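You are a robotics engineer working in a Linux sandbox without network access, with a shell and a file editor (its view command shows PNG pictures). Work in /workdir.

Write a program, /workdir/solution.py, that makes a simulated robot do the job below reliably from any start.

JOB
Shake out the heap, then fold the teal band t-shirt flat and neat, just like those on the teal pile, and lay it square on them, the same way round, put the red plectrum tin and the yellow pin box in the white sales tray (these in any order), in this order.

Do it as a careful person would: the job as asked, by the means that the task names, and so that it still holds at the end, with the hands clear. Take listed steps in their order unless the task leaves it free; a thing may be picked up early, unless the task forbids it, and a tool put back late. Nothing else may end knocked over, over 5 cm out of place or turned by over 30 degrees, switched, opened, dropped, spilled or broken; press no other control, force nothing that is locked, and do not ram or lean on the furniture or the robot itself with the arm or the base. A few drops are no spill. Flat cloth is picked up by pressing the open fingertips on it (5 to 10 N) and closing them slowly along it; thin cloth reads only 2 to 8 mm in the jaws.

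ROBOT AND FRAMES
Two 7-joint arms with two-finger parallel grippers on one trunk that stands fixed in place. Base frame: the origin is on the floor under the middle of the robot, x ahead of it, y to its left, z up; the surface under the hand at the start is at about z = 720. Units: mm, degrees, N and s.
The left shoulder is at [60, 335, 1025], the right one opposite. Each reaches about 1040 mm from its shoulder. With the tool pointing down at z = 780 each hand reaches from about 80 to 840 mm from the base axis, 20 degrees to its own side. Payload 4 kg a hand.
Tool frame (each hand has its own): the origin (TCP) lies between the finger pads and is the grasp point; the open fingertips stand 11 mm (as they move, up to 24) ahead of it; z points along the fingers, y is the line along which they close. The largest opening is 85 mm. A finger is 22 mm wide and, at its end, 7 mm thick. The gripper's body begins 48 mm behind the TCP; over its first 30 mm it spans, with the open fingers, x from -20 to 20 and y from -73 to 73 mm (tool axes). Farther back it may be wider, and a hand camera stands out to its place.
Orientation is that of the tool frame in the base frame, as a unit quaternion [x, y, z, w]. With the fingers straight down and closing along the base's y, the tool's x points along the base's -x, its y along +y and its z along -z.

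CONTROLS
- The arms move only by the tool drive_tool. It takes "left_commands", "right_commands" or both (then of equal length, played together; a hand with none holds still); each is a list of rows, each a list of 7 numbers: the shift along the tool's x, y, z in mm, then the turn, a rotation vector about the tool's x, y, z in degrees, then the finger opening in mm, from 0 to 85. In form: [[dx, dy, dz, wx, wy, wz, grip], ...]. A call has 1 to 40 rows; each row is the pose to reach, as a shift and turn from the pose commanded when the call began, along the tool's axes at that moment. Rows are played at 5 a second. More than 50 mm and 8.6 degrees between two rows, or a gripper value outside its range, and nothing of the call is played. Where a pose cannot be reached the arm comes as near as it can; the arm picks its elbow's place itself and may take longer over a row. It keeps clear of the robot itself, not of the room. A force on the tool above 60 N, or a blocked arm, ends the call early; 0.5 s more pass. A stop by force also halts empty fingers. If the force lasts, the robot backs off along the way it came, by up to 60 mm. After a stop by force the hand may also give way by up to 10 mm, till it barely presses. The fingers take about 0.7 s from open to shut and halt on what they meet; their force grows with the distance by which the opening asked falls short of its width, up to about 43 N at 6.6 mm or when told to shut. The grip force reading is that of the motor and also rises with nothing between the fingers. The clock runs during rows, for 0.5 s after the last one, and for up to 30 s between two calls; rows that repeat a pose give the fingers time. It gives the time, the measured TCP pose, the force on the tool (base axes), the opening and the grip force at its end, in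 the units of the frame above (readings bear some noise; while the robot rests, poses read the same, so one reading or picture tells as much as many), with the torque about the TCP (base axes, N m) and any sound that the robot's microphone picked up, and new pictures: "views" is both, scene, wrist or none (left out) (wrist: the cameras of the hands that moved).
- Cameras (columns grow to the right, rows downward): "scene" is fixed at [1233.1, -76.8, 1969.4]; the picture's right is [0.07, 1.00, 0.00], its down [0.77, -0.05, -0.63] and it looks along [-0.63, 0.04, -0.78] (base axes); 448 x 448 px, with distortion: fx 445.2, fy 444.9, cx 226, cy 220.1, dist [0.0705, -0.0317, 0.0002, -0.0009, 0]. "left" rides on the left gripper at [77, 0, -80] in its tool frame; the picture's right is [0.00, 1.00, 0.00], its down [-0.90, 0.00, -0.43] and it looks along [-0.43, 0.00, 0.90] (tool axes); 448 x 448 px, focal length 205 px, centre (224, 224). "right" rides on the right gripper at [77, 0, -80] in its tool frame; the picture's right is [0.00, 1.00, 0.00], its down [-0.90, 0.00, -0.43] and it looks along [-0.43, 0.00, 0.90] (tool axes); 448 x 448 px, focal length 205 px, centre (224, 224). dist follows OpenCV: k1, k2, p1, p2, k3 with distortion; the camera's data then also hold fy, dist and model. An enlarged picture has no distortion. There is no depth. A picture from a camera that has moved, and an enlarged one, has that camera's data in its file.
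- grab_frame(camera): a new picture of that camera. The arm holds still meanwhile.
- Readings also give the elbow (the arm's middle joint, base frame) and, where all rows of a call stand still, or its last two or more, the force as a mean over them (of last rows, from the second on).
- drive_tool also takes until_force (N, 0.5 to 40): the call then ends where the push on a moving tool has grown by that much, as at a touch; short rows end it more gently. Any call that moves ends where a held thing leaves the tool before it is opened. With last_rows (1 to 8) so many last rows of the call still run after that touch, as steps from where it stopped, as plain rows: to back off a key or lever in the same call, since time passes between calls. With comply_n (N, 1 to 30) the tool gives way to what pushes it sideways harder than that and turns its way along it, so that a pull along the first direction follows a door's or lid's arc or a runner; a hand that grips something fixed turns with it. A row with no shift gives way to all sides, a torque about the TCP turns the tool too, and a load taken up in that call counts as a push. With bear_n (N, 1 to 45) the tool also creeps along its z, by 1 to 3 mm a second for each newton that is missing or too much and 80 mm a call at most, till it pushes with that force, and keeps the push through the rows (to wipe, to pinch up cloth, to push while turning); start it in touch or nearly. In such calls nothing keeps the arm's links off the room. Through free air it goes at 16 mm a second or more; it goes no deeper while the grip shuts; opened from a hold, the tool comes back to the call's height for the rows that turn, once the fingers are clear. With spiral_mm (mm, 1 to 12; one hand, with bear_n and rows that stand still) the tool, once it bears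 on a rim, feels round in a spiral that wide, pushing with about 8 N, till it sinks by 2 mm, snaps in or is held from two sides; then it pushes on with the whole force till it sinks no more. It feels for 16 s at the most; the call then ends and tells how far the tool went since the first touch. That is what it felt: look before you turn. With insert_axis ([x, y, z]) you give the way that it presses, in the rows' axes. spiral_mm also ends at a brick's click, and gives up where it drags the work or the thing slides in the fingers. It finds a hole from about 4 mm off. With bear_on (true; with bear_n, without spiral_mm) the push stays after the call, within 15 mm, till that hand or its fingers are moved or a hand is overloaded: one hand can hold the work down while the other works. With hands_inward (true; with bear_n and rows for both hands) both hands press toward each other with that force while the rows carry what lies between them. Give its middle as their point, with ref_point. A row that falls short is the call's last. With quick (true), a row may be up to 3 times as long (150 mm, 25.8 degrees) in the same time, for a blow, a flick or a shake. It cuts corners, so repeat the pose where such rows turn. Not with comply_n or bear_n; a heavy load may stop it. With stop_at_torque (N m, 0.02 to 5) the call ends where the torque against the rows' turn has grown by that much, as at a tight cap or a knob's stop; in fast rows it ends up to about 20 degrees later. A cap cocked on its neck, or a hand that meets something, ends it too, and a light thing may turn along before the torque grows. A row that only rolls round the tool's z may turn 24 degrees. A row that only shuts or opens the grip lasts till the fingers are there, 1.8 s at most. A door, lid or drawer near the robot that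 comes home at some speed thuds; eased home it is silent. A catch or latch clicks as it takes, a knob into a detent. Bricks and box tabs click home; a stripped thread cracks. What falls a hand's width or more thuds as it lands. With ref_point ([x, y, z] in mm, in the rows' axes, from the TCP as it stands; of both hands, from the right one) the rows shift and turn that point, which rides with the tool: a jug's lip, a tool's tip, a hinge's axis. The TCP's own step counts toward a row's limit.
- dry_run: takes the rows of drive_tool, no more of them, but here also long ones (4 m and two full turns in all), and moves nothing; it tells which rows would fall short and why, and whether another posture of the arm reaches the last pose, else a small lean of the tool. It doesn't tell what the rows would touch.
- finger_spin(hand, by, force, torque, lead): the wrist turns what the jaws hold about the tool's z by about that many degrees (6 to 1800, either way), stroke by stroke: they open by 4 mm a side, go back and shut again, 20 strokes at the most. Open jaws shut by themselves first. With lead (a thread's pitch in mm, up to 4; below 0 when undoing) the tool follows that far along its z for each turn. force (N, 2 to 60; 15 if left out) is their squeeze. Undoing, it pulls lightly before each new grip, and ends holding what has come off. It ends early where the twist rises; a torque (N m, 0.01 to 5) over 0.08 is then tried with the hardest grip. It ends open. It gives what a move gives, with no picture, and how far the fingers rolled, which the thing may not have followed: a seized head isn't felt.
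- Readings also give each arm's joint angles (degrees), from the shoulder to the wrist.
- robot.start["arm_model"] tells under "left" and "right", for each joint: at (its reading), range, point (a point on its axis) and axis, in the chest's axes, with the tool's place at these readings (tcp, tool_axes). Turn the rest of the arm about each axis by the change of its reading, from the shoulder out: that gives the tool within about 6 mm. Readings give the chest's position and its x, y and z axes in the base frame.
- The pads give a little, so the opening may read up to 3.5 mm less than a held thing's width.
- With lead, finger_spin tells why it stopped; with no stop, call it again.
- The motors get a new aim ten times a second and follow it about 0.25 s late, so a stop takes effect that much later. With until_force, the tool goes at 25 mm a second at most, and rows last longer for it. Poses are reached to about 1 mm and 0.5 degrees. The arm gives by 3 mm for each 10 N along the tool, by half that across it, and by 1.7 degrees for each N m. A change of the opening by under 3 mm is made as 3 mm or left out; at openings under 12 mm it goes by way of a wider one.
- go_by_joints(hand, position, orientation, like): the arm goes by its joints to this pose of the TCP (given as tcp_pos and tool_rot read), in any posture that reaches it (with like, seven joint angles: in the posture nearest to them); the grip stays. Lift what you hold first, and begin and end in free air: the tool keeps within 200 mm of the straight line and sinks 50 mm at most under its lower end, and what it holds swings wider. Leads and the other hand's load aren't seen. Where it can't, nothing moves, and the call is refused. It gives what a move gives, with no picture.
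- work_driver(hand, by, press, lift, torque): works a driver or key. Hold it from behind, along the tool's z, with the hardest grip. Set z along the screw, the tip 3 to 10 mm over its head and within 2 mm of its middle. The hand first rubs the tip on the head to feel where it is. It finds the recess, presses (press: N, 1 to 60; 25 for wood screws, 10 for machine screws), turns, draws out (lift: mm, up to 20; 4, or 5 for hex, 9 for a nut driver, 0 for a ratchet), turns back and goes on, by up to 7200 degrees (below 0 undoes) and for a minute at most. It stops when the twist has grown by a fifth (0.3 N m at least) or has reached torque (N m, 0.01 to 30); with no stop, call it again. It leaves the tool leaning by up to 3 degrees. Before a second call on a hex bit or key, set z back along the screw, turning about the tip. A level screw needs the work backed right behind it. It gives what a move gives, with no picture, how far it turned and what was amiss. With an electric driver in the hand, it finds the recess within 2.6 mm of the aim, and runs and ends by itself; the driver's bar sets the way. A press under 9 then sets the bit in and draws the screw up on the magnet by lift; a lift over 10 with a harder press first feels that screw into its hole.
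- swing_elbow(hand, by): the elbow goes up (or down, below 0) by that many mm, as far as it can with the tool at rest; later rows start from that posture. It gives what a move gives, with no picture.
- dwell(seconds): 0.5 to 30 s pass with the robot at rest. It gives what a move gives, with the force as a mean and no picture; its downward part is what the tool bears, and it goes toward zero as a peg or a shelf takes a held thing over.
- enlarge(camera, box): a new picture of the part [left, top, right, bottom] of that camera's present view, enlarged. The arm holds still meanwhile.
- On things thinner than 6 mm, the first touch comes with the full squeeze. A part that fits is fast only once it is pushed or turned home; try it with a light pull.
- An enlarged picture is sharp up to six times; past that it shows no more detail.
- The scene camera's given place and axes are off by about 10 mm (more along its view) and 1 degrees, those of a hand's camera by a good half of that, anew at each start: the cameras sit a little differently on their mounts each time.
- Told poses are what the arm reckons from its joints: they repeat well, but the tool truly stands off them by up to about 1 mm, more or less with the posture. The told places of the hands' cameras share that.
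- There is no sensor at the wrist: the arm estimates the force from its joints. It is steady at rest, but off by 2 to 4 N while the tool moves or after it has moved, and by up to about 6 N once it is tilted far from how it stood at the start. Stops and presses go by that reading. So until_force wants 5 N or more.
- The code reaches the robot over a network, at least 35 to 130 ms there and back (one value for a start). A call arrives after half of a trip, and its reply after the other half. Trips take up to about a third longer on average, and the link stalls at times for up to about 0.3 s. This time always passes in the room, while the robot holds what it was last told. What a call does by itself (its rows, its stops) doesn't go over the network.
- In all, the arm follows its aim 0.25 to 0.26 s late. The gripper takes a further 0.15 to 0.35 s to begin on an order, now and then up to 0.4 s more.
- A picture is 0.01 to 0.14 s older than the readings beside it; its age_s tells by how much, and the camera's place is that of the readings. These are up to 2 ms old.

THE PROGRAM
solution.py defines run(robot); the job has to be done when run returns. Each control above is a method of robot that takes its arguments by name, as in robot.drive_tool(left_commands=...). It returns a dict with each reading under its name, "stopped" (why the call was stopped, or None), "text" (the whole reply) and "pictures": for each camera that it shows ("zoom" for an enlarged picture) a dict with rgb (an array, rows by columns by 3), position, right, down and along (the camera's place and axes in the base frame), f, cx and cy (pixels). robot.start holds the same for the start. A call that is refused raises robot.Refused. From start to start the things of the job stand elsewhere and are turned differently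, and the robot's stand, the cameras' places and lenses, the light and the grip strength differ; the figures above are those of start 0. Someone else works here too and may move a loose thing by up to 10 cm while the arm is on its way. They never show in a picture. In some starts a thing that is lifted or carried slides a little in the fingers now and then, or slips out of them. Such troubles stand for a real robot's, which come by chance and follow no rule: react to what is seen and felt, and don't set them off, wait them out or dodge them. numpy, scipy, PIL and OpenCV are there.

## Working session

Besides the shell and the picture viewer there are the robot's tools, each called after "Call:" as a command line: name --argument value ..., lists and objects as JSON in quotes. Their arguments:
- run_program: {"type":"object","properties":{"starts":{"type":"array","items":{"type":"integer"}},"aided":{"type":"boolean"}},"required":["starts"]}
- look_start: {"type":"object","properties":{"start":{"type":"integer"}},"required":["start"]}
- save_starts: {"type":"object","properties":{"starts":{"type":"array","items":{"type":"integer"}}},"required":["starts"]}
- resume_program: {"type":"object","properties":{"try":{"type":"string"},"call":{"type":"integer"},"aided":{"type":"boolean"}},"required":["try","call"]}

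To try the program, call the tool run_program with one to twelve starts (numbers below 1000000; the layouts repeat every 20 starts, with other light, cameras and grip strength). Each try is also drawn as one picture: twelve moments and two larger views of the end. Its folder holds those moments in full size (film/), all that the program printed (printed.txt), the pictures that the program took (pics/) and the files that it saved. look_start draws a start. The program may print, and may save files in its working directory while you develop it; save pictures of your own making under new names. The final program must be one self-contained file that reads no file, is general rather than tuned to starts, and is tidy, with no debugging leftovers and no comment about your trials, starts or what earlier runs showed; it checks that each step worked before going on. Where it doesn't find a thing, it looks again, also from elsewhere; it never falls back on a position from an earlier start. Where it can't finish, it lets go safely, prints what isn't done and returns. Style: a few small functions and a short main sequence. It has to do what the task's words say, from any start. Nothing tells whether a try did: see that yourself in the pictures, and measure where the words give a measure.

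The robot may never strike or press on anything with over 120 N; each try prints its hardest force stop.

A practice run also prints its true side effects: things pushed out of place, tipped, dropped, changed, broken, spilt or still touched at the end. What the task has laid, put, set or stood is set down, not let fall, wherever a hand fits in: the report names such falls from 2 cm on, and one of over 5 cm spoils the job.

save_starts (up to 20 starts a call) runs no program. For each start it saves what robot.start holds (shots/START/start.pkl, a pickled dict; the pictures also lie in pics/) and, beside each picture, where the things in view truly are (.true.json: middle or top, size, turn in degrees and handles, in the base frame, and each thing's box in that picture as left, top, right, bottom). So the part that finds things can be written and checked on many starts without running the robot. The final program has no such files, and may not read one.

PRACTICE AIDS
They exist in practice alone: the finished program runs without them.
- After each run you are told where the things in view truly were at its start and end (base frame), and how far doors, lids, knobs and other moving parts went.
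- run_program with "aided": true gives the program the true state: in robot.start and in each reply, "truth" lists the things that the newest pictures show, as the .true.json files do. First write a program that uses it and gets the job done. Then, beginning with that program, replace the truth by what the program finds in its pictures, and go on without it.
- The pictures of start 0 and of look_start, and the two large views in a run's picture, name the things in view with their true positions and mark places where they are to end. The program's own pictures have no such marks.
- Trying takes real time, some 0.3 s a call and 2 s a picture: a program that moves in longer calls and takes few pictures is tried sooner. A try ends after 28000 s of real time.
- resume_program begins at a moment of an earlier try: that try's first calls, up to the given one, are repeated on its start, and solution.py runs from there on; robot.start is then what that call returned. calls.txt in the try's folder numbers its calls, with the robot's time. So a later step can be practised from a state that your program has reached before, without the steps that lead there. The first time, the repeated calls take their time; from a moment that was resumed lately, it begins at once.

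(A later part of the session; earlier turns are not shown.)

```bash
cd /workdir; sed -n 322,345p solution.py; echo .......; sed -n 620,1010p solution.py
```

```text
            sight = unit(target - spot)
            lean = unit(sight[:2]) * np.degrees(np.arccos(-sight[2])) - 7 * heading(yaw)
            place = spot - tool_rotation(yaw, lean).apply(CAMERA_IN_TOOL)
            if (cost := np.hypot(back, up) + 6 * self.arms.strain(hand, place, lean)) < least:
                best, least = Pose(place, yaw, lean, 85), cost
        if best is None:
            raise Trouble(f"the {hand} camera cannot be aimed at {target.round()}")
        return best


def shared_marks(first, second, grid, z):
    """Pixels of the same marks in two views, and for those on bare wood the direction across its grain (else zero)."""
    maps, usable, wood = [], True, True
    for view in (first, second):
        rgb, shown = view.from_above(grid, z)
        tone = np.log(channels(rgb).sum(axis=0) + 20)
        maps.append(np.clip(128 + 500 * (tone - cv2.GaussianBlur(tone, (0, 0), 8)), 0, 255).astype(np.uint8))
        usable, wood = usable & morph(shown, cv2.MORPH_ERODE, 10), wood & morph(is_wood(rgb), cv2.MORPH_ERODE, 10)
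    marks = cv2.goodFeaturesToTrack(maps[0], 300, 0.001, 12, mask=usable.astype(np.uint8), blockSize=9)
    if marks is None:
        return np.zeros((3, 0, 2))
    there, found, _ = cv2.calcOpticalFlowPyrLK(*maps, marks, None, winSize=(21, 21))
    back = cv2.calcOpticalFlowPyrLK(*maps[::-1], there, None, winSize=(21, 21))[0]
    marks, there, back = (cells[:, 0, ::-1] for cells in (marks, there, back))
.......


def box_round(points, axis, play=20):
    """The frame at the middle of the tightest box round the points that lies near axis, and its length and width."""
    boxes = []
    for turn in np.arange(-play, play + 0.1, 0.5):
        frame = Frame(np.zeros(2), heading(bearing(axis) + turn))
        low, high = np.percentile(frame.local(points), [1, 99], axis=0)
        boxes.append((Frame(frame.spot(*(low + high) / 2), frame.axis), (high - low) / 0.98))
    return min(boxes, key=lambda box: box[1].prod())


# ---------------------------------------------------------------- handling cloth

PINCH_WIDTH = 36.0
NOWHERE = np.zeros(2)


class Job:
    """What the steps share: arms, cameras, the table, the places to work on it and the latest sight of the shirt."""

    def __init__(self, arms):
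        self.arms, self.eyes = arms, Eyes(arms)
        self.bench, self.heap, near = survey(arms, self.eyes, arms.robot.start["pictures"])
        self.heap_hand = max(HANDS, key=lambda h: SIDE[h] * (self.heap - near) @ self.bench.left)
        self.pile = Pile(self, OTHER[self.heap_hand], near)
        self.work = work_place(arms, self.bench)
        self.outline = None

    def look(self, middle=None, radius=340, hands=HANDS, height=3):
        middle = self.work.spot(200, 0) if middle is None else middle
        views = look_down(self.eyes, self.bench.above(middle, 0), self.bench.left, radius, hands)
        try:
            self.outline = Outline(views, self.bench, middle, height)
        except Trouble:
            self.outline = Outline([self.eyes.whole(h) for h in hands], self.bench, middle, height)
        return self.outline

    def rest(self, hand):
        return [Pose(self.arms.place(hand) + [0, 0, 60]), rest_pose(self.arms, hand, self.bench.above(self.bench.origin, 0))]

    def withdraw(self):
        """Takes both hands to rest; arms that are in each other's way are first drawn apart, in turn."""
        arms = self.arms
        for _ in range(4):
            with suppress(Trouble):
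                if arms.place("left")[1] > arms.place("right")[1] + 150:
                    arms.move({h: self.rest(h) for h in HANDS})
                    break
            for hand in HANDS:
                with suppress(Trouble):
                    place = arms.place(hand) + [0, 80 * SIDE[hand], 0]
                    arms.move({hand: [Pose(at(place, max(place[2], self.bench.z + 160)), None, arms.pose(hand).lean)]})
        self.ease(HANDS)

    def ease(self, hands):
        """Brings those of these empty hands whose arms have wound themselves up to rest in an easy posture."""
        if twisted := [h for h in hands if self.arms.twisted(h)]:
            with suppress(Trouble):
                self.arms.move({h: self.rest(h) for h in hands})
            for hand in twisted:
                with suppress(Trouble):
                    self.arms.untwist(hand, self.rest(hand)[-1])


def work_place(arms, bench):
    """The frame that leaves the flat shirt the most room and has its ends within easy reach."""
    rim = np.array([(30, 130), (85, 250), (130, 235), (170, 200), (250, 160), (340, 160), (420, 160)])
    rim, grips = np.vstack([rim, rim * [1, -1]]), np.array([(30, 76), (410, 140)])

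    def cost(frame):
        places = frame.spot(*rim.T)
        crowding = np.maximum(0, 45 - bench.lookup(bench.gaps, places)) * (1 + 2 * bench.lookup(bench.board, places))
        spans = np.array([np.linalg.norm(frame.spot(*(grips * [1, SIDE[h]]).T) - arms.shoulder[h][:2], axis=1) for h in HANDS])
        return (np.sqrt(np.mean(crowding ** 2)) + 0.15 * max(0, spans.max() - 720) + 0.5 * max(0, 320 - spans.min())
                + 0.02 * bench.depth(frame.origin))

    return min((Frame(bench.spot(depth, side), bench.ahead) for depth in range(30, 200, 15) for side in range(-150, 151, 10)), key=cost)


def move_both(arms, *stages):
    arms.move({h: [stage[h] for stage in stages] for h in HANDS})


def pinch_pose(job, hand, place, closing, width=PINCH_WIDTH):
    """The pose on the table that closes most nearly along that line, leans least and keeps clear of things."""
    arms, choices = job.arms, []
    for turn in range(-120, 121, 5):
        yaw = arms.easy_yaw(hand, place, closing) + turn
        lean = arms.least_lean(hand, job.bench.above(place, 0), -heading(yaw), most=62, care=1)
        if lean is not None:
            fingers = job.bench.clearance([place + way * (width / 2 + 8) * heading(yaw + 90) for way in (-1, 0, 1)])
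            camera = job.bench.lookup(job.bench.board, np.array([place - 80 * heading(yaw)]))[0]
            cost = abs((turn + 90) % 180 - 90) + 0.7 * np.hypot(*lean) + 4 * max(0, 20 - fingers) + 60 * camera + 0.01 * abs(turn)
            choices.append((cost, Pose(job.bench.above(place, tip_drop(lean)), yaw, lean, width)))
    if not choices:
        raise Trouble(f"the {hand} hand does not reach the cloth")
    return min(choices, key=lambda choice: choice[0])[1]


def pinch(job, poses, thickness=3.0, holding=(), inward=None):
    """Presses the open fingertips on the cloth and closes them slowly along it; the finger toward inward stays put."""
    arms = job.arms
    goals = {h: [Pose(p.place + [0, 0, rise], p.yaw, p.lean, p.grip) for rise in (70, thickness)] for h, p in poses.items()}
    idle = {h: job.rest(h) for h in HANDS if h not in holding and h not in poses}
    if any(SIDE[h] * (arms.place(h) - poses[OTHER[h]].place)[:2] @ job.bench.left < 300 for h in idle):
        arms.move(idle)
    else:
        goals.update(idle)
    arms.move(goals)
    press = dict(bear_n=8, insert_axis=unit(sum(arms.rotation(h).inv().apply([0, 0, -1]) for h in poses)).tolist())
    for _ in range(3):
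        reply = arms.play({h: [arms.pose(h)] * 3 for h in poses}, **press)
        if min(reply[h + "_ft_force"][2] for h in poses) > 3:
            break
    paths = {}
    for hand in poses:
        p = arms.pose(hand)
        closing = heading(p.yaw + 90)
        shift = closing * (0 if inward is None else closing @ inward[hand]) / 2
        openings = [*np.linspace(p.grip, 13, 6)[1:], 0, 0, 0, 0]
        gone = [0, *(p.grip - np.array(openings[:5])), p.grip - 8, p.grip - 4, p.grip - 4]
        paths[hand] = [Pose(p.place + at(k % 2 * heading(p.yaw) + gone[k] * shift, 0), p.yaw, p.lean, opening)
                       for k, opening in enumerate(openings)]
    arms.play(paths, **press)
    check_hold(arms, poses)


def pinch_tips(job, tips, holding=()):
    pinch(job, {h: pinch_pose(job, h, corner + 18 * inward, leftward(inward)) for h, (corner, inward) in tips.items()}, 6, holding)


def check_hold(arms, hands):
    for hand in hands:
        if arms.opening(hand) < 0.8:
            raise Trouble(f"the {hand} hand holds no cloth")


def let_go(job, ways, width=PINCH_WIDTH):
    """Opens the hands and strokes each along its way, then draws it up."""
    goals = {}
    for hand, way in ways.items():
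        p = job.arms.pose(hand)
        goals[hand] = [Pose(grip=width), Pose(), Pose(), Pose(p.place + at(way, 0), None, p.lean, step=12),
                       Pose(p.place + at(way, 75), None, p.lean, step=40)]
    job.arms.move(goals)
    job.ease(ways)


def retry(job, step, times=3):
    """Runs a step that begins with a pinch, again after a fresh look if the fingers come up empty."""
    for left in reversed(range(times)):
        try:
            return step()
        except Trouble:
            if not left:
                raise
            set_down(job)
            job.look()


def set_down(job):
    """Lowers any cloth in the hands onto the table's free part, lets it go and lifts the hands."""
    arms, bench = job.arms, job.bench
    aloft = [h for h in HANDS if arms.grip[h] == 0 and arms.opening(h) > 0.8 and arms.place(h)[2] > bench.z + 80]
    with suppress(Trouble):
        if aloft:
            places = {h: job.work.spot(150, SIDE[h] * 130) for h in aloft}
            arms.move({h: [Pose(at(p, arms.place(h)[2]), step=60), Pose(bench.above(p, 50), step=60)] for h, p in places.items()})
    with suppress(Trouble):
        arms.move({h: [Pose(grip=min(50, arms.opening(h) + 25)), Pose(), Pose(), Pose(arms.place(h) + [0, 0, 70], None, arms.pose(h).lean, step=40)]
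                   for h in HANDS})
    job.withdraw()


# ---------------------------------------------------------------- shaking out

def shake(job, hands, way):
    rests = {h: job.arms.pose(h) for h in hands}
    job.arms.move({h: [Pose(p.place + share * np.asarray(way), None, p.lean) for share in (1, 1, -1, -1, 1, 1, -1, -1, 0, 0)]
                   for h, p in rests.items()})
    check_hold(job.arms, hands)


def take_heap(job):
    """Takes hold of the heap's top, a little lower each time the fingers come up empty."""
    arms, hand = job.arms, job.heap_hand
    for height in (60, 40, 20, 20):
        job.heap = job.look(job.heap, 200, [hand], 45).points.mean(axis=0)
        place = job.bench.above(job.heap, height)
        arms.move({hand: [Pose(place + [0, 0, 90], grip=50), Pose(place)] + [Pose(place - [0, 0, k], grip=0) for k in range(1, 6)]})
        if arms.opening(hand) > 0.8:
            return
    take_side(job, 1)


def take_off_pile(job):
    """Lifts the shirt off the pile and sets it down on the table."""
    arms, hand = job.arms, job.pile.hand
    place = at(job.pile.frame.spot(30, 0), job.pile.top + 30)
    pinch(job, {hand: Pose(place, arms.easy_yaw(hand, place), arms.least_lean(hand, place), PINCH_WIDTH)}, 15)
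    arms.move({hand: [Pose(place + [0, 0, 340], step=50)]})
    job.pile.added = 0
    set_down(job)


def take_side(job, side):
    """Takes hold of the shirt, with the heap's hand, where it reaches farthest toward that hand's side (1) or the other (-1)."""
    hand = job.heap_hand
    way, shoulder = side * SIDE[hand] * job.bench.left - 0.3 * job.bench.ahead, job.arms.shoulder[hand][:2]

    def score(points):
        return points @ way - 3 * np.maximum(0, np.linalg.norm(points - shoulder, axis=1) - 900)

    retry(job, lambda: pinch_tips(job, {hand: job.outline.tip(score)}))


def take_again(job):
    """Finds the shirt on the table, or else fetches it from the pile, and takes hold of it."""
    try:
        job.look()
    except Trouble:
        take_off_pile(job)
        job.look()
    take_side(job, -1)


def take_far_tip(job):
    """Takes hold of the tip that lies farthest off and of that near end which is farther from it: in the end, both sleeves."""
    outline, work = job.outline, job.work
    far = outline.tip(lambda points: work.local(points)[:, 0] + 0.3 * np.abs(work.local(points)[:, 1]))
    ends = {h: outline.tip(lambda points: work.local(points) @ [-0.5, SIDE[h]]) for h in HANDS}
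    hand = max(HANDS, key=lambda h: np.linalg.norm(ends[h][0] - far[0]) + 30 * (h == job.heap_hand))
    pinch_tips(job, {hand: ends[hand], OTHER[hand]: far})


def string_out(job, length, taker):
    """Lifts the shirt by one hand, shakes it and draws it out along the table; the taker then pinches the trailing tip."""
    arms, bench, hand = job.arms, job.bench, job.heap_hand
    middle = Frame(bench.spot(135, (job.work.origin - bench.origin) @ bench.left + 70 * SIDE[hand]), bench.ahead)
    start, end = (middle.spot(0, way * SIDE[hand] * (length / 2 - 20)) for way in (-1, 1))
    lifted = bench.above(start + 0.15 * (end - start), length + 20)
    arms.move({hand: [Pose(arms.place(hand) + [0, 0, 0.4 * length], step=60), Pose(lifted, arms.easy_yaw(hand, lifted), step=80)],
               OTHER[hand]: job.rest(OTHER[hand])})
    shake(job, [hand], [0, 0, 35])
    arms.move({hand: [Pose(at(lifted, bench.z + 0.85 * length), step=60), Pose(bench.above(end, 25), arms.easy_yaw(hand, end), step=60)]})
    check_hold(arms, [hand])
    if taker == hand:
        let_go(job, {hand: NOWHERE})
    outline = job.look(start + 0.2 * (end - start), 230, [taker], 8)
    pinch_tips(job, {taker: outline.tip(lambda points: np.linalg.norm(points - end, axis=1))}, holding=[hand])


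def farthest(job, frame, hand, side, along):
    """That distance along the frame, or less if the hand would not reach so far."""
    while np.linalg.norm(frame.spot(along, SIDE[hand] * side) - job.arms.shoulder[hand][:2]) > 978:
        along -= 3
    return along


def spread(job):
    """Lifts the shirt stretched between both hands, shakes it and draws it onto the table, toward the robot."""
    arms, bench, work = job.arms, job.bench, job.work
    half = 0.49 * np.linalg.norm(arms.place("left")[:2] - arms.place("right")[:2])
    near, far = max(40, 320 - work.origin @ work.axis), min(farthest(job, work, h, half, 455) for h in HANDS)

    def both(along, height):
        places = {h: bench.above(work.spot(along, SIDE[h] * half), height) for h in HANDS}
        return {h: Pose(p, arms.easy_yaw(h, p, bench.left), -15 * SIDE[h] * bench.left, step=60) for h, p in places.items()}

    move_both(arms, {h: Pose(arms.place(h) + [0, 0, 150], step=50) for h in HANDS}, both(150, 400))
    shake(job, HANDS, at(45 * bench.ahead, 0))
    move_both(arms, both(far, 370), both(far, 330), both(near, 60))
    check_hold(arms, HANDS)
    let_go(job, {h: NOWHERE for h in HANDS})


def lay_from_hem(job, hem):
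    """Lifts the shirt by the corners of its hem, shakes it and draws it onto the table again, over the near edge."""
    arms, bench, work, poses = job.arms, job.bench, job.work, {}
    for hand in HANDS:
        corner, _ = job.outline.tip(lambda points: hem.local(points) @ [-1, -SIDE[hand]] - 1000 * (hem.local(points)[:, 0] > 120))
        poses[hand] = pinch_pose(job, hand, corner + 15 * hem.axis + 16 * SIDE[hand] * hem.left, hem.left)
    pinch(job, poses)
    line = arms.place("left")[:2] - arms.place("right")[:2]
    half, turn = np.linalg.norm(line) / 2 + 3, wrap(bearing(work.left) - bearing(line))
    edge = -bench.depth(work.origin)
    near, far = max(edge - 60, 265 - work.origin @ work.axis), min(farthest(job, work, h, half, HEM - 12) for h in HANDS)
    low = 240 if near < edge - 20 else 400

    def both(along, height, step=60):
        return {h: Pose(bench.above(work.spot(along, SIDE[h] * half), height), poses[h].yaw + turn, step=step) for h in HANDS}

    move_both(arms, {h: Pose(arms.place(h) + at(60 * hem.axis, 120), step=50) for h in HANDS}, both(120, 480))
    shake(job, HANDS, [0, 0, 30])
    move_both(arms, both(near, 480, 40), *[both(near, 480)] * 2, both(near, low, 50), both(near + 180, 0.55 * low, 40),
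              both(far - 60, 50, 40), both(far, 18, 25))
    check_hold(arms, HANDS)
    let_go(job, {h: NOWHERE for h in HANDS})


def lies_flat(outline, frame):
    """Whether the outline nowhere falls much short of the flat shirt's at collar, sides and hem."""
    spots = np.array([(-1, 0), (-8, 40), (0, 60), (15, 94), *[(a, HALF_WIDTH) for a in (190, 260, 330)], *[(HEM - 10, b) for b in (0, 50, 100)]])
    return outline.depth_in(frame.spot(*np.vstack([spots, spots * [1, -1]]).T)).min() > -14


def shake_out(job, length):
    """From a hold by one hand: works along to two opposite tips of the shirt and spreads it between them."""
    string_out(job, length, job.heap_hand)
    string_out(job, 540, OTHER[job.heap_hand])
    spread(job)


def lay_flat(job):
    """Lays the spread shirt flat on its print, collar toward the robot. Gives its frame."""
    laid = spreads = 0
    for _ in range(10):
        outline = job.look()
        likeness, hem = outline.hem(-job.bench.ahead)
        if likeness > 0.95 and not outline.print_shows and lies_flat(outline, frame := outline.shirt_frame(hem)):
            return frame
        if likeness < 0.95 or outline.share_of_flat() < 0.55 + 0.25 * laid:
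            if spreads == 3:
                break
            take_far_tip(job)
            spread(job)
            laid, spreads = 0, spreads + 1
        elif outline.print_shows:
            take_side(job, 1)
            shake_out(job, 540)
            laid = spreads = 0
        else:
            lay_from_hem(job, hem)
            laid += 1
    raise Trouble("the shirt would not lie flat on its print")


# ---------------------------------------------------------------- folding

def turn_over(job, targets, height, rise, tilt=0):
    """Carries pinched edges in an arc to that height over their targets, and strokes them flat in letting go."""
    arms, goals, ways = job.arms, {}, {}
    for hand, target in targets.items():
        p = arms.pose(hand)
        lean = arms.complete(hand, Pose(job.bench.above(target, height), None, p.lean - tilt * unit(target - p.place[:2])), p).lean
        travel = job.bench.above(target, height + tip_drop(lean)) - p.place
        ways[hand] = unit(travel[:2])
        goals[hand] = [Pose(p.place + at(travel[:2] * (1 - np.cos(a)) / 2, rise * np.sin(a) + travel[2] * np.sin(a / 2)),
                            p.yaw, p.lean - tilt * a / np.pi * ways[hand], step=40) for a in np.linspace(0, np.pi, 9)[1:]]
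    arms.move(goals)
    check_hold(arms, targets)
    let_go(job, {h: 30 * way for h, way in ways.items()}, 24)


def pinch_sides(job, frame, places):
    """Pinches the shirt's side edges at these places, or further in where things lie close. Gives where, in the frame."""
    poses = {}
    for hand, place in places.items():
        outward = SIDE[hand] * frame.left
        while job.bench.clearance(place + 12 * outward) < 18 and (place - frame.origin) @ outward > 150:
            place = place - 5 * outward
        poses[hand] = pinch_pose(job, hand, place - 14 * outward, outward)
    pinch(job, poses, 6, inward={h: -SIDE[h] * frame.left for h in places})
    return {h: frame.local(job.arms.place(h)) * [1, SIDE[h]] for h in places}


def fold_corners(job, frame, half, hands):
    """Folds the sides in at the hem."""
    places = {h: job.outline.edge(frame.spot(farthest(job, frame, h, 30, 390), 0), SIDE[h] * frame.left) for h in hands}
    for hand, (along, side) in pinch_sides(job, frame, places).items():
        turn_over(job, {hand: frame.spot(along - 5, SIDE[hand] * (2 * half - max(side, 126) + 6))}, 22, 30)
        job.arms.move({hand: job.rest(hand)})


def fold_sleeves(job, frame, half, hands):
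    """Draws the sleeves out straight and folds them in."""
    tips = {h: job.outline.tip(lambda points: frame.local(points) @ [0, SIDE[h]])[0] for h in hands}
    held = {h: (along, max(side, 160)) for h, (along, side) in pinch_sides(job, frame, tips).items()}
    job.arms.move({h: [Pose(job.arms.place(h) + [0, 0, 15]), Pose(job.bench.above(frame.spot(along, SIDE[h] * (side + 8)), 20), step=15)]
                   for h, (along, side) in held.items()})
    check_hold(job.arms, hands)
    for hand, (along, side) in held.items():
        turn_over(job, {hand: frame.spot(along - 20, SIDE[hand] * (2 * half - side + 13))}, 27, 0.8 * (side - half) - 23)
        job.arms.move({hand: job.rest(hand)})


def fold_sides(job, frame, half):
    """Folds both sides in, at the hem and then at the sleeves, again where they are seen to lie out still."""
    for _ in range(7):
        corners, sleeves = ([h for h in HANDS if job.outline.reach(frame, SIDE[h], *part) > half + play]
```

```bash
cd /workdir; sed -n 1010,1369p solution.py
```

```text
        corners, sleeves = ([h for h in HANDS if job.outline.reach(frame, SIDE[h], *part) > half + play]
                            for part, play in (((385, 430), 20), ((40, 170), 40)))
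        if not corners and not sleeves:
            return
        try:
            fold_corners(job, frame, half, corners) if corners else fold_sleeves(job, frame, half, sleeves)
        except Trouble as trouble:
            print(f"Trying again, as {trouble}.")
            set_down(job)
        job.look(height=10)
    raise Trouble("the sides would not stay folded")


def fold_in_half(job, frame, length):
    """Folds the collar over onto the hem, after drawing the strip nearer if that is far off."""
    arms, outline, poses = job.arms, job.outline, {}
    ends = [np.mean([outline.edge(frame.spot(along, 0), side * frame.left) for side in (1, -1)], axis=0) for along in (60, 380)]
    strip = Frame(ends[0], ends[1] - ends[0])
    for hand in HANDS:
        place = outline.edge(strip.spot(0, SIDE[hand] * 79), -strip.axis) + 14 * strip.axis
        lean = -15 * SIDE[hand] * strip.left
        poses[hand] = Pose(job.bench.above(place, tip_drop(lean)), bearing(strip.axis) + SIDE[hand] * 270, lean, 40)
    pinch(job, poses, 6, inward={h: strip.axis for h in HANDS})
    span = max(np.linalg.norm(strip.spot(HEM - 60, SIDE[h] * 150) - arms.shoulder[h][:2]) for h in HANDS)
    pull = max(0, min(span - 630, 170, strip.origin @ strip.axis - 330))
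    arms.move({h: [Pose(arms.place(h) - at(pull * strip.axis, -6), p.yaw, p.lean, step=25)] for h, p in poses.items()})
    held = {h: strip.local(arms.place(h)) for h in HANDS}
    end = np.mean([along for along, _ in held.values()]) + 2 * (length - 8)
    turn_over(job, {h: strip.spot(end, side + 6 * SIDE[h]) for h, (_, side) in held.items()}, 22, 65, 20)
    return Frame(strip.spot(end + 45 - length / 2, 0), strip.axis)


def find_packet(job, guess):
    """The frame and size of the folded shirt."""
    return box_round(job.look(guess.origin, 200, height=14).points, guess.axis)


def untidiness(outline, packet, size, model):
    """The packet's worst fault, as a share of what is allowed: in size, squareness, things sticking out, place of the collar."""
    if not outline.print_shows:
        return np.inf
    spots, printed = packet.local(outline.points), packet.local(outline.print)
    top = printed[printed[:, 0] > np.percentile(printed[:, 0], 98) - 35].mean(axis=0)
    collar = spots[np.abs(spots[:, 1]) < 40, 0].max() - top[0]
    return max(np.abs(size - model - [8, 4]).max() / 22, (1 - len(spots) * CELL ** 2 / size.prod()) / 0.09,
               (np.abs(spots[:, 1]).max() - size[1] / 2) / 15, abs(top[1]) / 22, (COLLAR_TO_PRINT - collar) / 20)


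def fold(job, frame, allowed):
    """Folds the flat shirt to the size of those on the pile. Gives its frame and size."""
    length, width = job.pile.size
    fold_sides(job, frame, width / 2 - 4)
    packet, size = find_packet(job, retry(job, lambda: fold_in_half(job, frame, length), 2))
    print(f"The folded shirt measures {size[0]:.0f} x {size[1]:.0f} mm, those on the pile {length:.0f} x {width:.0f} mm.")
    if untidiness(job.outline, packet, size, job.pile.size) > allowed:
        raise Trouble("the folded shirt is not like those on the pile")
    return packet, size


def carry(job, packet, size, goal, top):
    """Takes the folded shirt by both sides near the collar and lays it down at goal, folded edge first."""
    arms, along, fold, width, poses = job.arms, 132 - size[0] / 2, -size[0] / 2, size[1] / 2 - 42, {}
    for hand in HANDS:
        lean = -15 * SIDE[hand] * packet.left + 10 * packet.axis
        place = packet.spot(along, SIDE[hand] * (46 + width / 2))
        poses[hand] = Pose(job.bench.above(place, tip_drop(lean)), bearing(packet.axis) + 180 * SIDE[hand], lean, width)
    pinch(job, poses, 10, inward={h: -SIDE[h] * packet.left for h in HANDS})
    half, hang = np.linalg.norm(arms.place("left") - arms.place("right")) / 2 + 3, along - fold

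    def both(frame, along, z, pitch, step=30):
        places = {h: frame.spot(along, SIDE[h] * half) for h in HANDS}
        pitch = min(pitch, max(10, min(np.linalg.norm(p - arms.shoulder[h][:2]) for h, p in places.items()) / 4 - 100))
        return {h: Pose(at(p, z), bearing(frame.axis) + 180 * SIDE[h], pitch * frame.axis - 15 * SIDE[h] * frame.left, step=step)
                for h, p in places.items()}

    high = top + hang + 45
    move_both(arms, *[both(packet, fold + hang * np.cos(a), job.bench.z + 12 + (hang - 10) * np.sin(a), 10 + 25 * a)
                      for a in np.radians([20, 45, 70, 90])],
              both(packet, fold, high, 50), both(goal, fold + 5, high, 50, 45), *[both(goal, fold + 5, high, 50)] * 2)
    check_hold(arms, HANDS)
    move_both(arms, *[both(goal, fold + 5 + (hang - 5) * np.sin(a), top + 14 + (hang - 20) * np.cos(a) ** 1.3, 50 - 18 * a, 20)
                      for a in np.radians([0, 15, 35, 60, 89])])
    check_hold(arms, HANDS)
    let_go(job, {h: at(30 * SIDE[h] * goal.left, 0)[:2] for h in HANDS}, 26)


# ---------------------------------------------------------------- the pile, its board and the small things

TIN, BOX, TRAY = "red plectrum tin", "yellow pin box", "white sales tray"
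SIZES = {TIN: (42, 42, 20), BOX: (46, 34, 22), TRAY: (130, 75, 16)}
BOARD_HEIGHT, TRAY_FLOOR = 28.0, 4.0


def colour_of(name, rgb):
    """How red, yellow or white each cell is."""
    r, g, b = channels(rgb)
    if name == TRAY:
        return (np.minimum(r, b) - 0.7 * np.abs(r - b)) / 255
    return np.maximum(r - np.maximum(g, b) if name == TIN else np.minimum(r, g) - b, 0) / (r + g + b + 40)


def shape_of(points):
    """The frame along the longer side of the points' tightest box, that box's sides, and the share of it that their hull fills."""
    hull = cv2.convexHull(points.astype(np.float32))
    middle, sides, turn = cv2.minAreaRect(hull)
    return Frame(middle, heading(turn + 90 * (sides[1] > sides[0]))), np.sort(sides)[::-1], cv2.contourArea(hull) / np.prod(sides)


def spot_thing(name, view, near, floor):
    """The frame of the blob round near that has the thing's colour and is most like it in shape, or None."""
    grid, size, found = Grid(near, 240, cell=1), np.array(SIZES[name][:2]), []
    rgb, shown = view.from_above(grid, floor + SIZES[name][2])
    colour = colour_of(name, rgb) * shown
    for level in np.linspace(0.15, 0.9, 16) if name == TRAY else np.linspace(0.08, 0.38, 11):
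        mask = ndimage.binary_fill_holes(morph(colour > level, cv2.MORPH_CLOSE, 3))
        for blob in blobs(morph(mask, cv2.MORPH_OPEN, 0 if name == TRAY else 3), 0.25 * size.prod()):
            frame, sides, filled = shape_of(grid.points[blob])
            misfit = np.abs(sides - size - 0.5).max() / (5 + 0.07 * size[0]) + 3 * abs(filled - (0.8 if name == TIN else 0.97))
            if misfit < 1.3 and shown[morph(blob, cv2.MORPH_DILATE, 3)].all():
                found.append((misfit + np.linalg.norm(frame.origin - near) / 300, frame))
    return min(found, key=lambda f: f[0], default=(0, None))[1]


def teal_top(view, near, z, ahead):
    """The frame and size of the teal top at height z that is nearest to near."""
    grid = Grid(near, 300)
    rgb, shown = view.from_above(grid, z)
    parts = blobs(morph(is_teal(rgb) & shown, cv2.MORPH_CLOSE, 2), 15000 / CELL ** 2)
    if not parts:
        raise Trouble("the pile is not in sight")
    return box_round(min((grid.points[part] for part in parts), key=lambda p: np.linalg.norm(p.mean(axis=0) - near)), ahead, 44)


def board_under(view, pile, bench):
    """The frame and size of the board on which the pile lies."""
    grid = Grid(pile.origin, 300, pile.axis)
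    things = things_on_table([view], grid, bench.z + BOARD_HEIGHT, pile.spot(0, 270)) & (bench.depth(grid.points) > 15)
    under = np.linalg.norm(grid.points - pile.origin, axis=-1) < 80
    parts = [part for part in blobs(morph(things, cv2.MORPH_OPEN, 5), 1) if part[under].any()]
    if not parts:
        raise Trouble("the board is not in sight")
    return box_round(grid.points[parts[0]], pile.axis, 2)


ROUNDED_EDGES = np.array([5.0, 9.0])
ATTEMPTS = 8


class Pile:
    """The pile of folded shirts and the board that it lies on; home is where the board was at first."""

    def __init__(self, job, hand, near):
        self.hand, guess = hand, job.bench.z + 100
        view = self.look(job, near, guess)
        self.top = feel_top(job.arms, hand, teal_top(view, near, guess, job.bench.ahead)[0].origin, guess)
        self.frame, flat_part = teal_top(view, near, self.top, job.bench.ahead)
        self.board, self.board_size = board_under(view, self.frame, job.bench)
        self.size, self.home, self.added = flat_part + ROUNDED_EDGES, self.board.origin, 0

    def look(self, job, near, z):
        job.arms.move({OTHER[self.hand]: job.rest(OTHER[self.hand])})
        return look_down(job.eyes, at(near - 30 * job.bench.ahead, z - 30), job.bench.left, 240, [self.hand])[0]

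    def outline(self, job):
        """The frame and size of the pile as it is seen from above now."""
        return teal_top(self.look(job, self.frame.origin, self.top), self.frame.origin, self.top + self.added, self.frame.axis)

    def note(self, frame):
        """Notes that the pile is now there, and the board with it."""
        self.frame, self.board = frame, Frame(self.board.origin + frame.origin - self.frame.origin, self.board.axis)

    def floor(self, bench, place):
        """The height of the board or the table, whichever is under that place."""
        return bench.z + BOARD_HEIGHT * (np.abs(self.board.local(place)) < self.board_size / 2 + 12).all()


def board_shift(job):
    """The least push of the board that brings the pile within reach of both hands."""
    pile, hand = job.pile.frame, OTHER[job.pile.hand]
    grip, shoulder = pile.spot(55, 62 * SIDE[hand]), job.arms.shoulder[hand][:2]
    across = bearing(SIDE[hand] * pile.left)
    way = heading(across + np.clip(wrap(bearing(SIDE[hand] * job.bench.left) + 20 * SIDE[hand] - across), -20, 20))
    if np.linalg.norm(grip - shoulder) < 975:
        return NOWHERE
    return way * min(range(0, 260, 10), key=lambda far: max(np.linalg.norm(grip + far * way - shoulder), 960))


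def creep(arms, hand, place, force):
    """Moves the hand slowly toward place until it meets that force. Tells whether it did."""
    p = arms.pose(hand)
    spots = np.linspace(p.place, place, int(np.linalg.norm(place - p.place) / 8) + 2)[1:]
    return arms.play({hand: [Pose(spot, p.yaw, p.lean, p.grip) for spot in spots]}, until_force=force)["stopped"]


def push_board(job, shift):
    """Slides the board by shift, with the shut fingers against its side."""
    arms, pile, hand, way = job.arms, job.pile, job.pile.hand, unit(shift)
    normal = pile.board.left * np.sign(pile.board.left @ way)
    start = job.bench.above(pile.board.spot(10, 0) - way * (pile.board_size[1] / 2 + 40) / (way @ normal), 12)
    tilt = 10 * (arms.outward(hand, start) @ normal) * normal
    leans = [arms.least_lean(hand, start + at(far, 0), pile.board.axis, tilt) for far in (NOWHERE, shift + 50 * way)]
    if any(lean is None for lean in leans):
        raise Trouble("the board is out of reach")
    lean, yaw = max(leans, key=np.linalg.norm), arms.easy_yaw(hand, start)
    yaw += wrap(bearing(normal) - yaw)
    arms.move({hand: [Pose(at(arms.place(hand), job.bench.z + 220)), *[Pose(start + [0, 0, rise], yaw, lean, 0) for rise in (200, 35)]],
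               OTHER[hand]: job.rest(OTHER[hand])})
    felt = not creep(arms, hand, start, 10) and creep(arms, hand, start + at(70 * way, 0), 6)
    slid = felt and not creep(arms, hand, arms.place(hand) + at(shift, 0), 35)
    arms.move({hand: [Pose(arms.place(hand) - at(back * normal, -rise), None, lean) for back, rise in ((25, 0), (35, 200))]})
    if not slid:
        raise Trouble("the board would not slide")
    pile.note(Frame(pile.frame.origin + shift, pile.frame.axis))
    pile.note(pile.outline(job)[0])


def return_board(job):
    """Slides the board back to where it was."""
    for _ in range(3):
        shift, left = job.pile.home - job.pile.board.origin, job.pile.board.left
        across = left * (left @ shift)
        if np.linalg.norm(across) < 20:
            return
        push_board(job, across + (shift - across) * min(1, 0.5 * np.linalg.norm(across) / np.linalg.norm(shift - across)))


def stack(job, packet, size):
    """Lays the folded shirt on the pile; a board that is too far off is first slid nearer."""
    pile, shift = job.pile, board_shift(job)
    if shift.any():
        lack = 275 - SIDE[pile.hand] * packet.local(pile.frame.origin + shift)[1]
        if lack > 0:
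            goal = Frame(packet.spot(0, -SIDE[pile.hand] * (lack + 20)), packet.axis)
            carry(job, packet, size, goal, job.bench.z)
            packet, size = find_packet(job, goal)
        push_board(job, shift)
    else:
        pile.note(pile.outline(job)[0])
    goal = pile.frame
    carry(job, packet, size, goal, pile.top)
    pile.added = 15
    pile.frame, outline = pile.outline(job)
    overhang = np.abs(goal.local(pile.frame.origin)) + (outline - pile.size) / 2
    if overhang.max() > 22 or abs(wrap(bearing(pile.frame.axis) - bearing(goal.axis))) > 8:
        raise Trouble("the shirt does not lie square on the pile")


def find_thing(job, name, near):
    """The frame of a small thing, from a look at where it is expected or from wider looks round that."""
    pile = job.pile
    for along, side, radius in ((0, 0, 130), (0, 110, 190), (0, -110, 190), (-60, 0, 220), (110, 0, 220), (0, 0, 260)):
        target = job.bench.above(near + along * pile.board.axis + side * pile.board.left, BOARD_HEIGHT + 15)
        with suppress(Trouble):
            view = look_down(job.eyes, target, pile.board.left, radius, [pile.hand])[0]
            if frame := spot_thing(name, view, near, pile.floor(job.bench, near)):
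                return spot_thing(name, view, frame.origin, pile.floor(job.bench, frame.origin)) or frame
    raise Trouble(f"the {name} is not in sight")


def grip_pose(job, place, height, closing, opening):
    """Fingers that close along that line and lean toward the pile, so that the camera stays clear of it."""
    ahead = leftward(closing) * np.sign(leftward(closing) @ job.pile.board.axis)
    return Pose(at(place, job.pile.floor(job.bench, place) + height), job.arms.easy_yaw(job.pile.hand, place, closing), 22 * ahead, opening)


def check_thing(job, name):
    if abs(job.arms.opening(job.pile.hand) - SIZES[name][1] + 1) > 4:
        raise Trouble(f"the {name} is not in the fingers")


def take_thing(job, name, frame, tray):
    """Grips the thing, a little off its middle where the tray leaves the finger little room."""
    arms, hand, width = job.arms, job.pile.hand, SIZES[name][1]
    along = tray.local(frame.origin)[0]
    offset = np.sign(along) * np.clip((20 + (SIZES[TRAY][0] + width) / 2 - abs(along)) / 2, 0, 4)
    pose = grip_pose(job, frame.origin + offset * tray.axis, 7, job.pile.board.left if name == TIN else frame.left, width + 12)
    arms.move({hand: [Pose(pose.place + [0, 0, rise], pose.yaw, pose.lean, pose.grip) for rise in (90, 25)]})
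    if creep(arms, hand, pose.place, 8) and arms.place(hand)[2] > pose.place[2] + 6:
        raise Trouble(f"the fingers met something at the {name}")
    arms.move({hand: [Pose(grip=width - 8)] * 4})
    check_thing(job, name)


def lay_in_tray(job, name, tray, end):
    """Carries the thing low over the rim to that end of the tray and sets it down by touch."""
    arms, hand = job.arms, job.pile.hand
    pose = grip_pose(job, tray.spot(end * (47 - SIZES[name][1] / 2), 0), TRAY_FLOOR + 7, tray.axis, None)
    high = max(pose.place[2] + 22, arms.place(hand)[2] + 8)
    arms.move({hand: [Pose(at(arms.place(hand), high), None, arms.pose(hand).lean, step=20), Pose(at(pose.place, high), pose.yaw, pose.lean, step=30)]})
    check_thing(job, name)
    creep(arms, hand, pose.place - [0, 0, 4], 6)


def release(job):
    """Sets down what the fingers hold, opens them a little and lifts them away."""
    arms, hand = job.arms, job.pile.hand
    if arms.opening(hand) > arms.grip[hand] + 3 and arms.reading[hand + "_ft_force"][2] < 4:
        creep(arms, hand, at(arms.place(hand), job.pile.floor(job.bench, arms.place(hand)) + 3), 6)
    p = arms.pose(hand)
    arms.move({hand: [Pose(grip=min(85, arms.opening(hand) + 8))] * 4 + [Pose(p.place + [0, 0, rise], None, p.lean, step=30) for rise in (30, 110)]})


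def in_tray(name, thing, tray):
    return (np.abs(tray.local(thing.origin)) < np.array(SIZES[TRAY][:2]) / 2 - SIZES[name][1] / 2 + 2).all()


def fill_tray(job):
    """Puts the tin at the tray's far end and the box at the other, each until it is seen to lie there."""
    near = dict.fromkeys((TRAY, TIN, BOX), job.pile.board.spot(-130, 0))
    for _ in range(8):
        seen = {name: find_thing(job, name, place) for name, place in near.items()}
        near = {name: frame.origin for name, frame in seen.items()}
        missing = [name for name in (TIN, BOX) if not in_tray(name, seen[name], seen[TRAY])]
        if not missing:
            return
        name = missing[0]
        end = -np.sign(seen[TRAY].local(near[BOX if name == TIN else TIN])[0])
        try:
            take_thing(job, name, find_thing(job, name, near[name]), seen[TRAY])
            lay_in_tray(job, name, seen[TRAY], end)
            near[name] = near[TRAY]
        except Trouble as trouble:
            print(f"Trying again, as {trouble}.")
        release(job)
    raise Trouble("the tin and the box are not both in the tray")


# ---------------------------------------------------------------- the job

def shirt_onto_pile(job):
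    """Shakes out, folds and stacks the shirt; where that fails it begins again, allowing a little more each time."""
    for attempt in range(ATTEMPTS):
        try:
            if attempt:
                with suppress(Trouble):
                    return_board(job)
                take_again(job)
            else:
                take_heap(job)
            shake_out(job, 540 if attempt else 340)
            return stack(job, *fold(job, lay_flat(job), min(0.85 + 0.04 * attempt, 1.1)))
        except Trouble as trouble:
            print(f"The shirt has to be begun again, as {trouble}.")
            set_down(job)
    raise Trouble("the shirt is not folded and on the pile")


def run(robot):
    try:
        job = Job(Arms(robot))
    except Trouble as trouble:
        print(f"Nothing is done: {trouble}.")
        return
    for step in (shirt_onto_pile, return_board, fill_tray):
        try:
            step(job)
        except Trouble as trouble:
            print(f"Not done: {trouble}.")
            set_down(job)
    job.withdraw()
```

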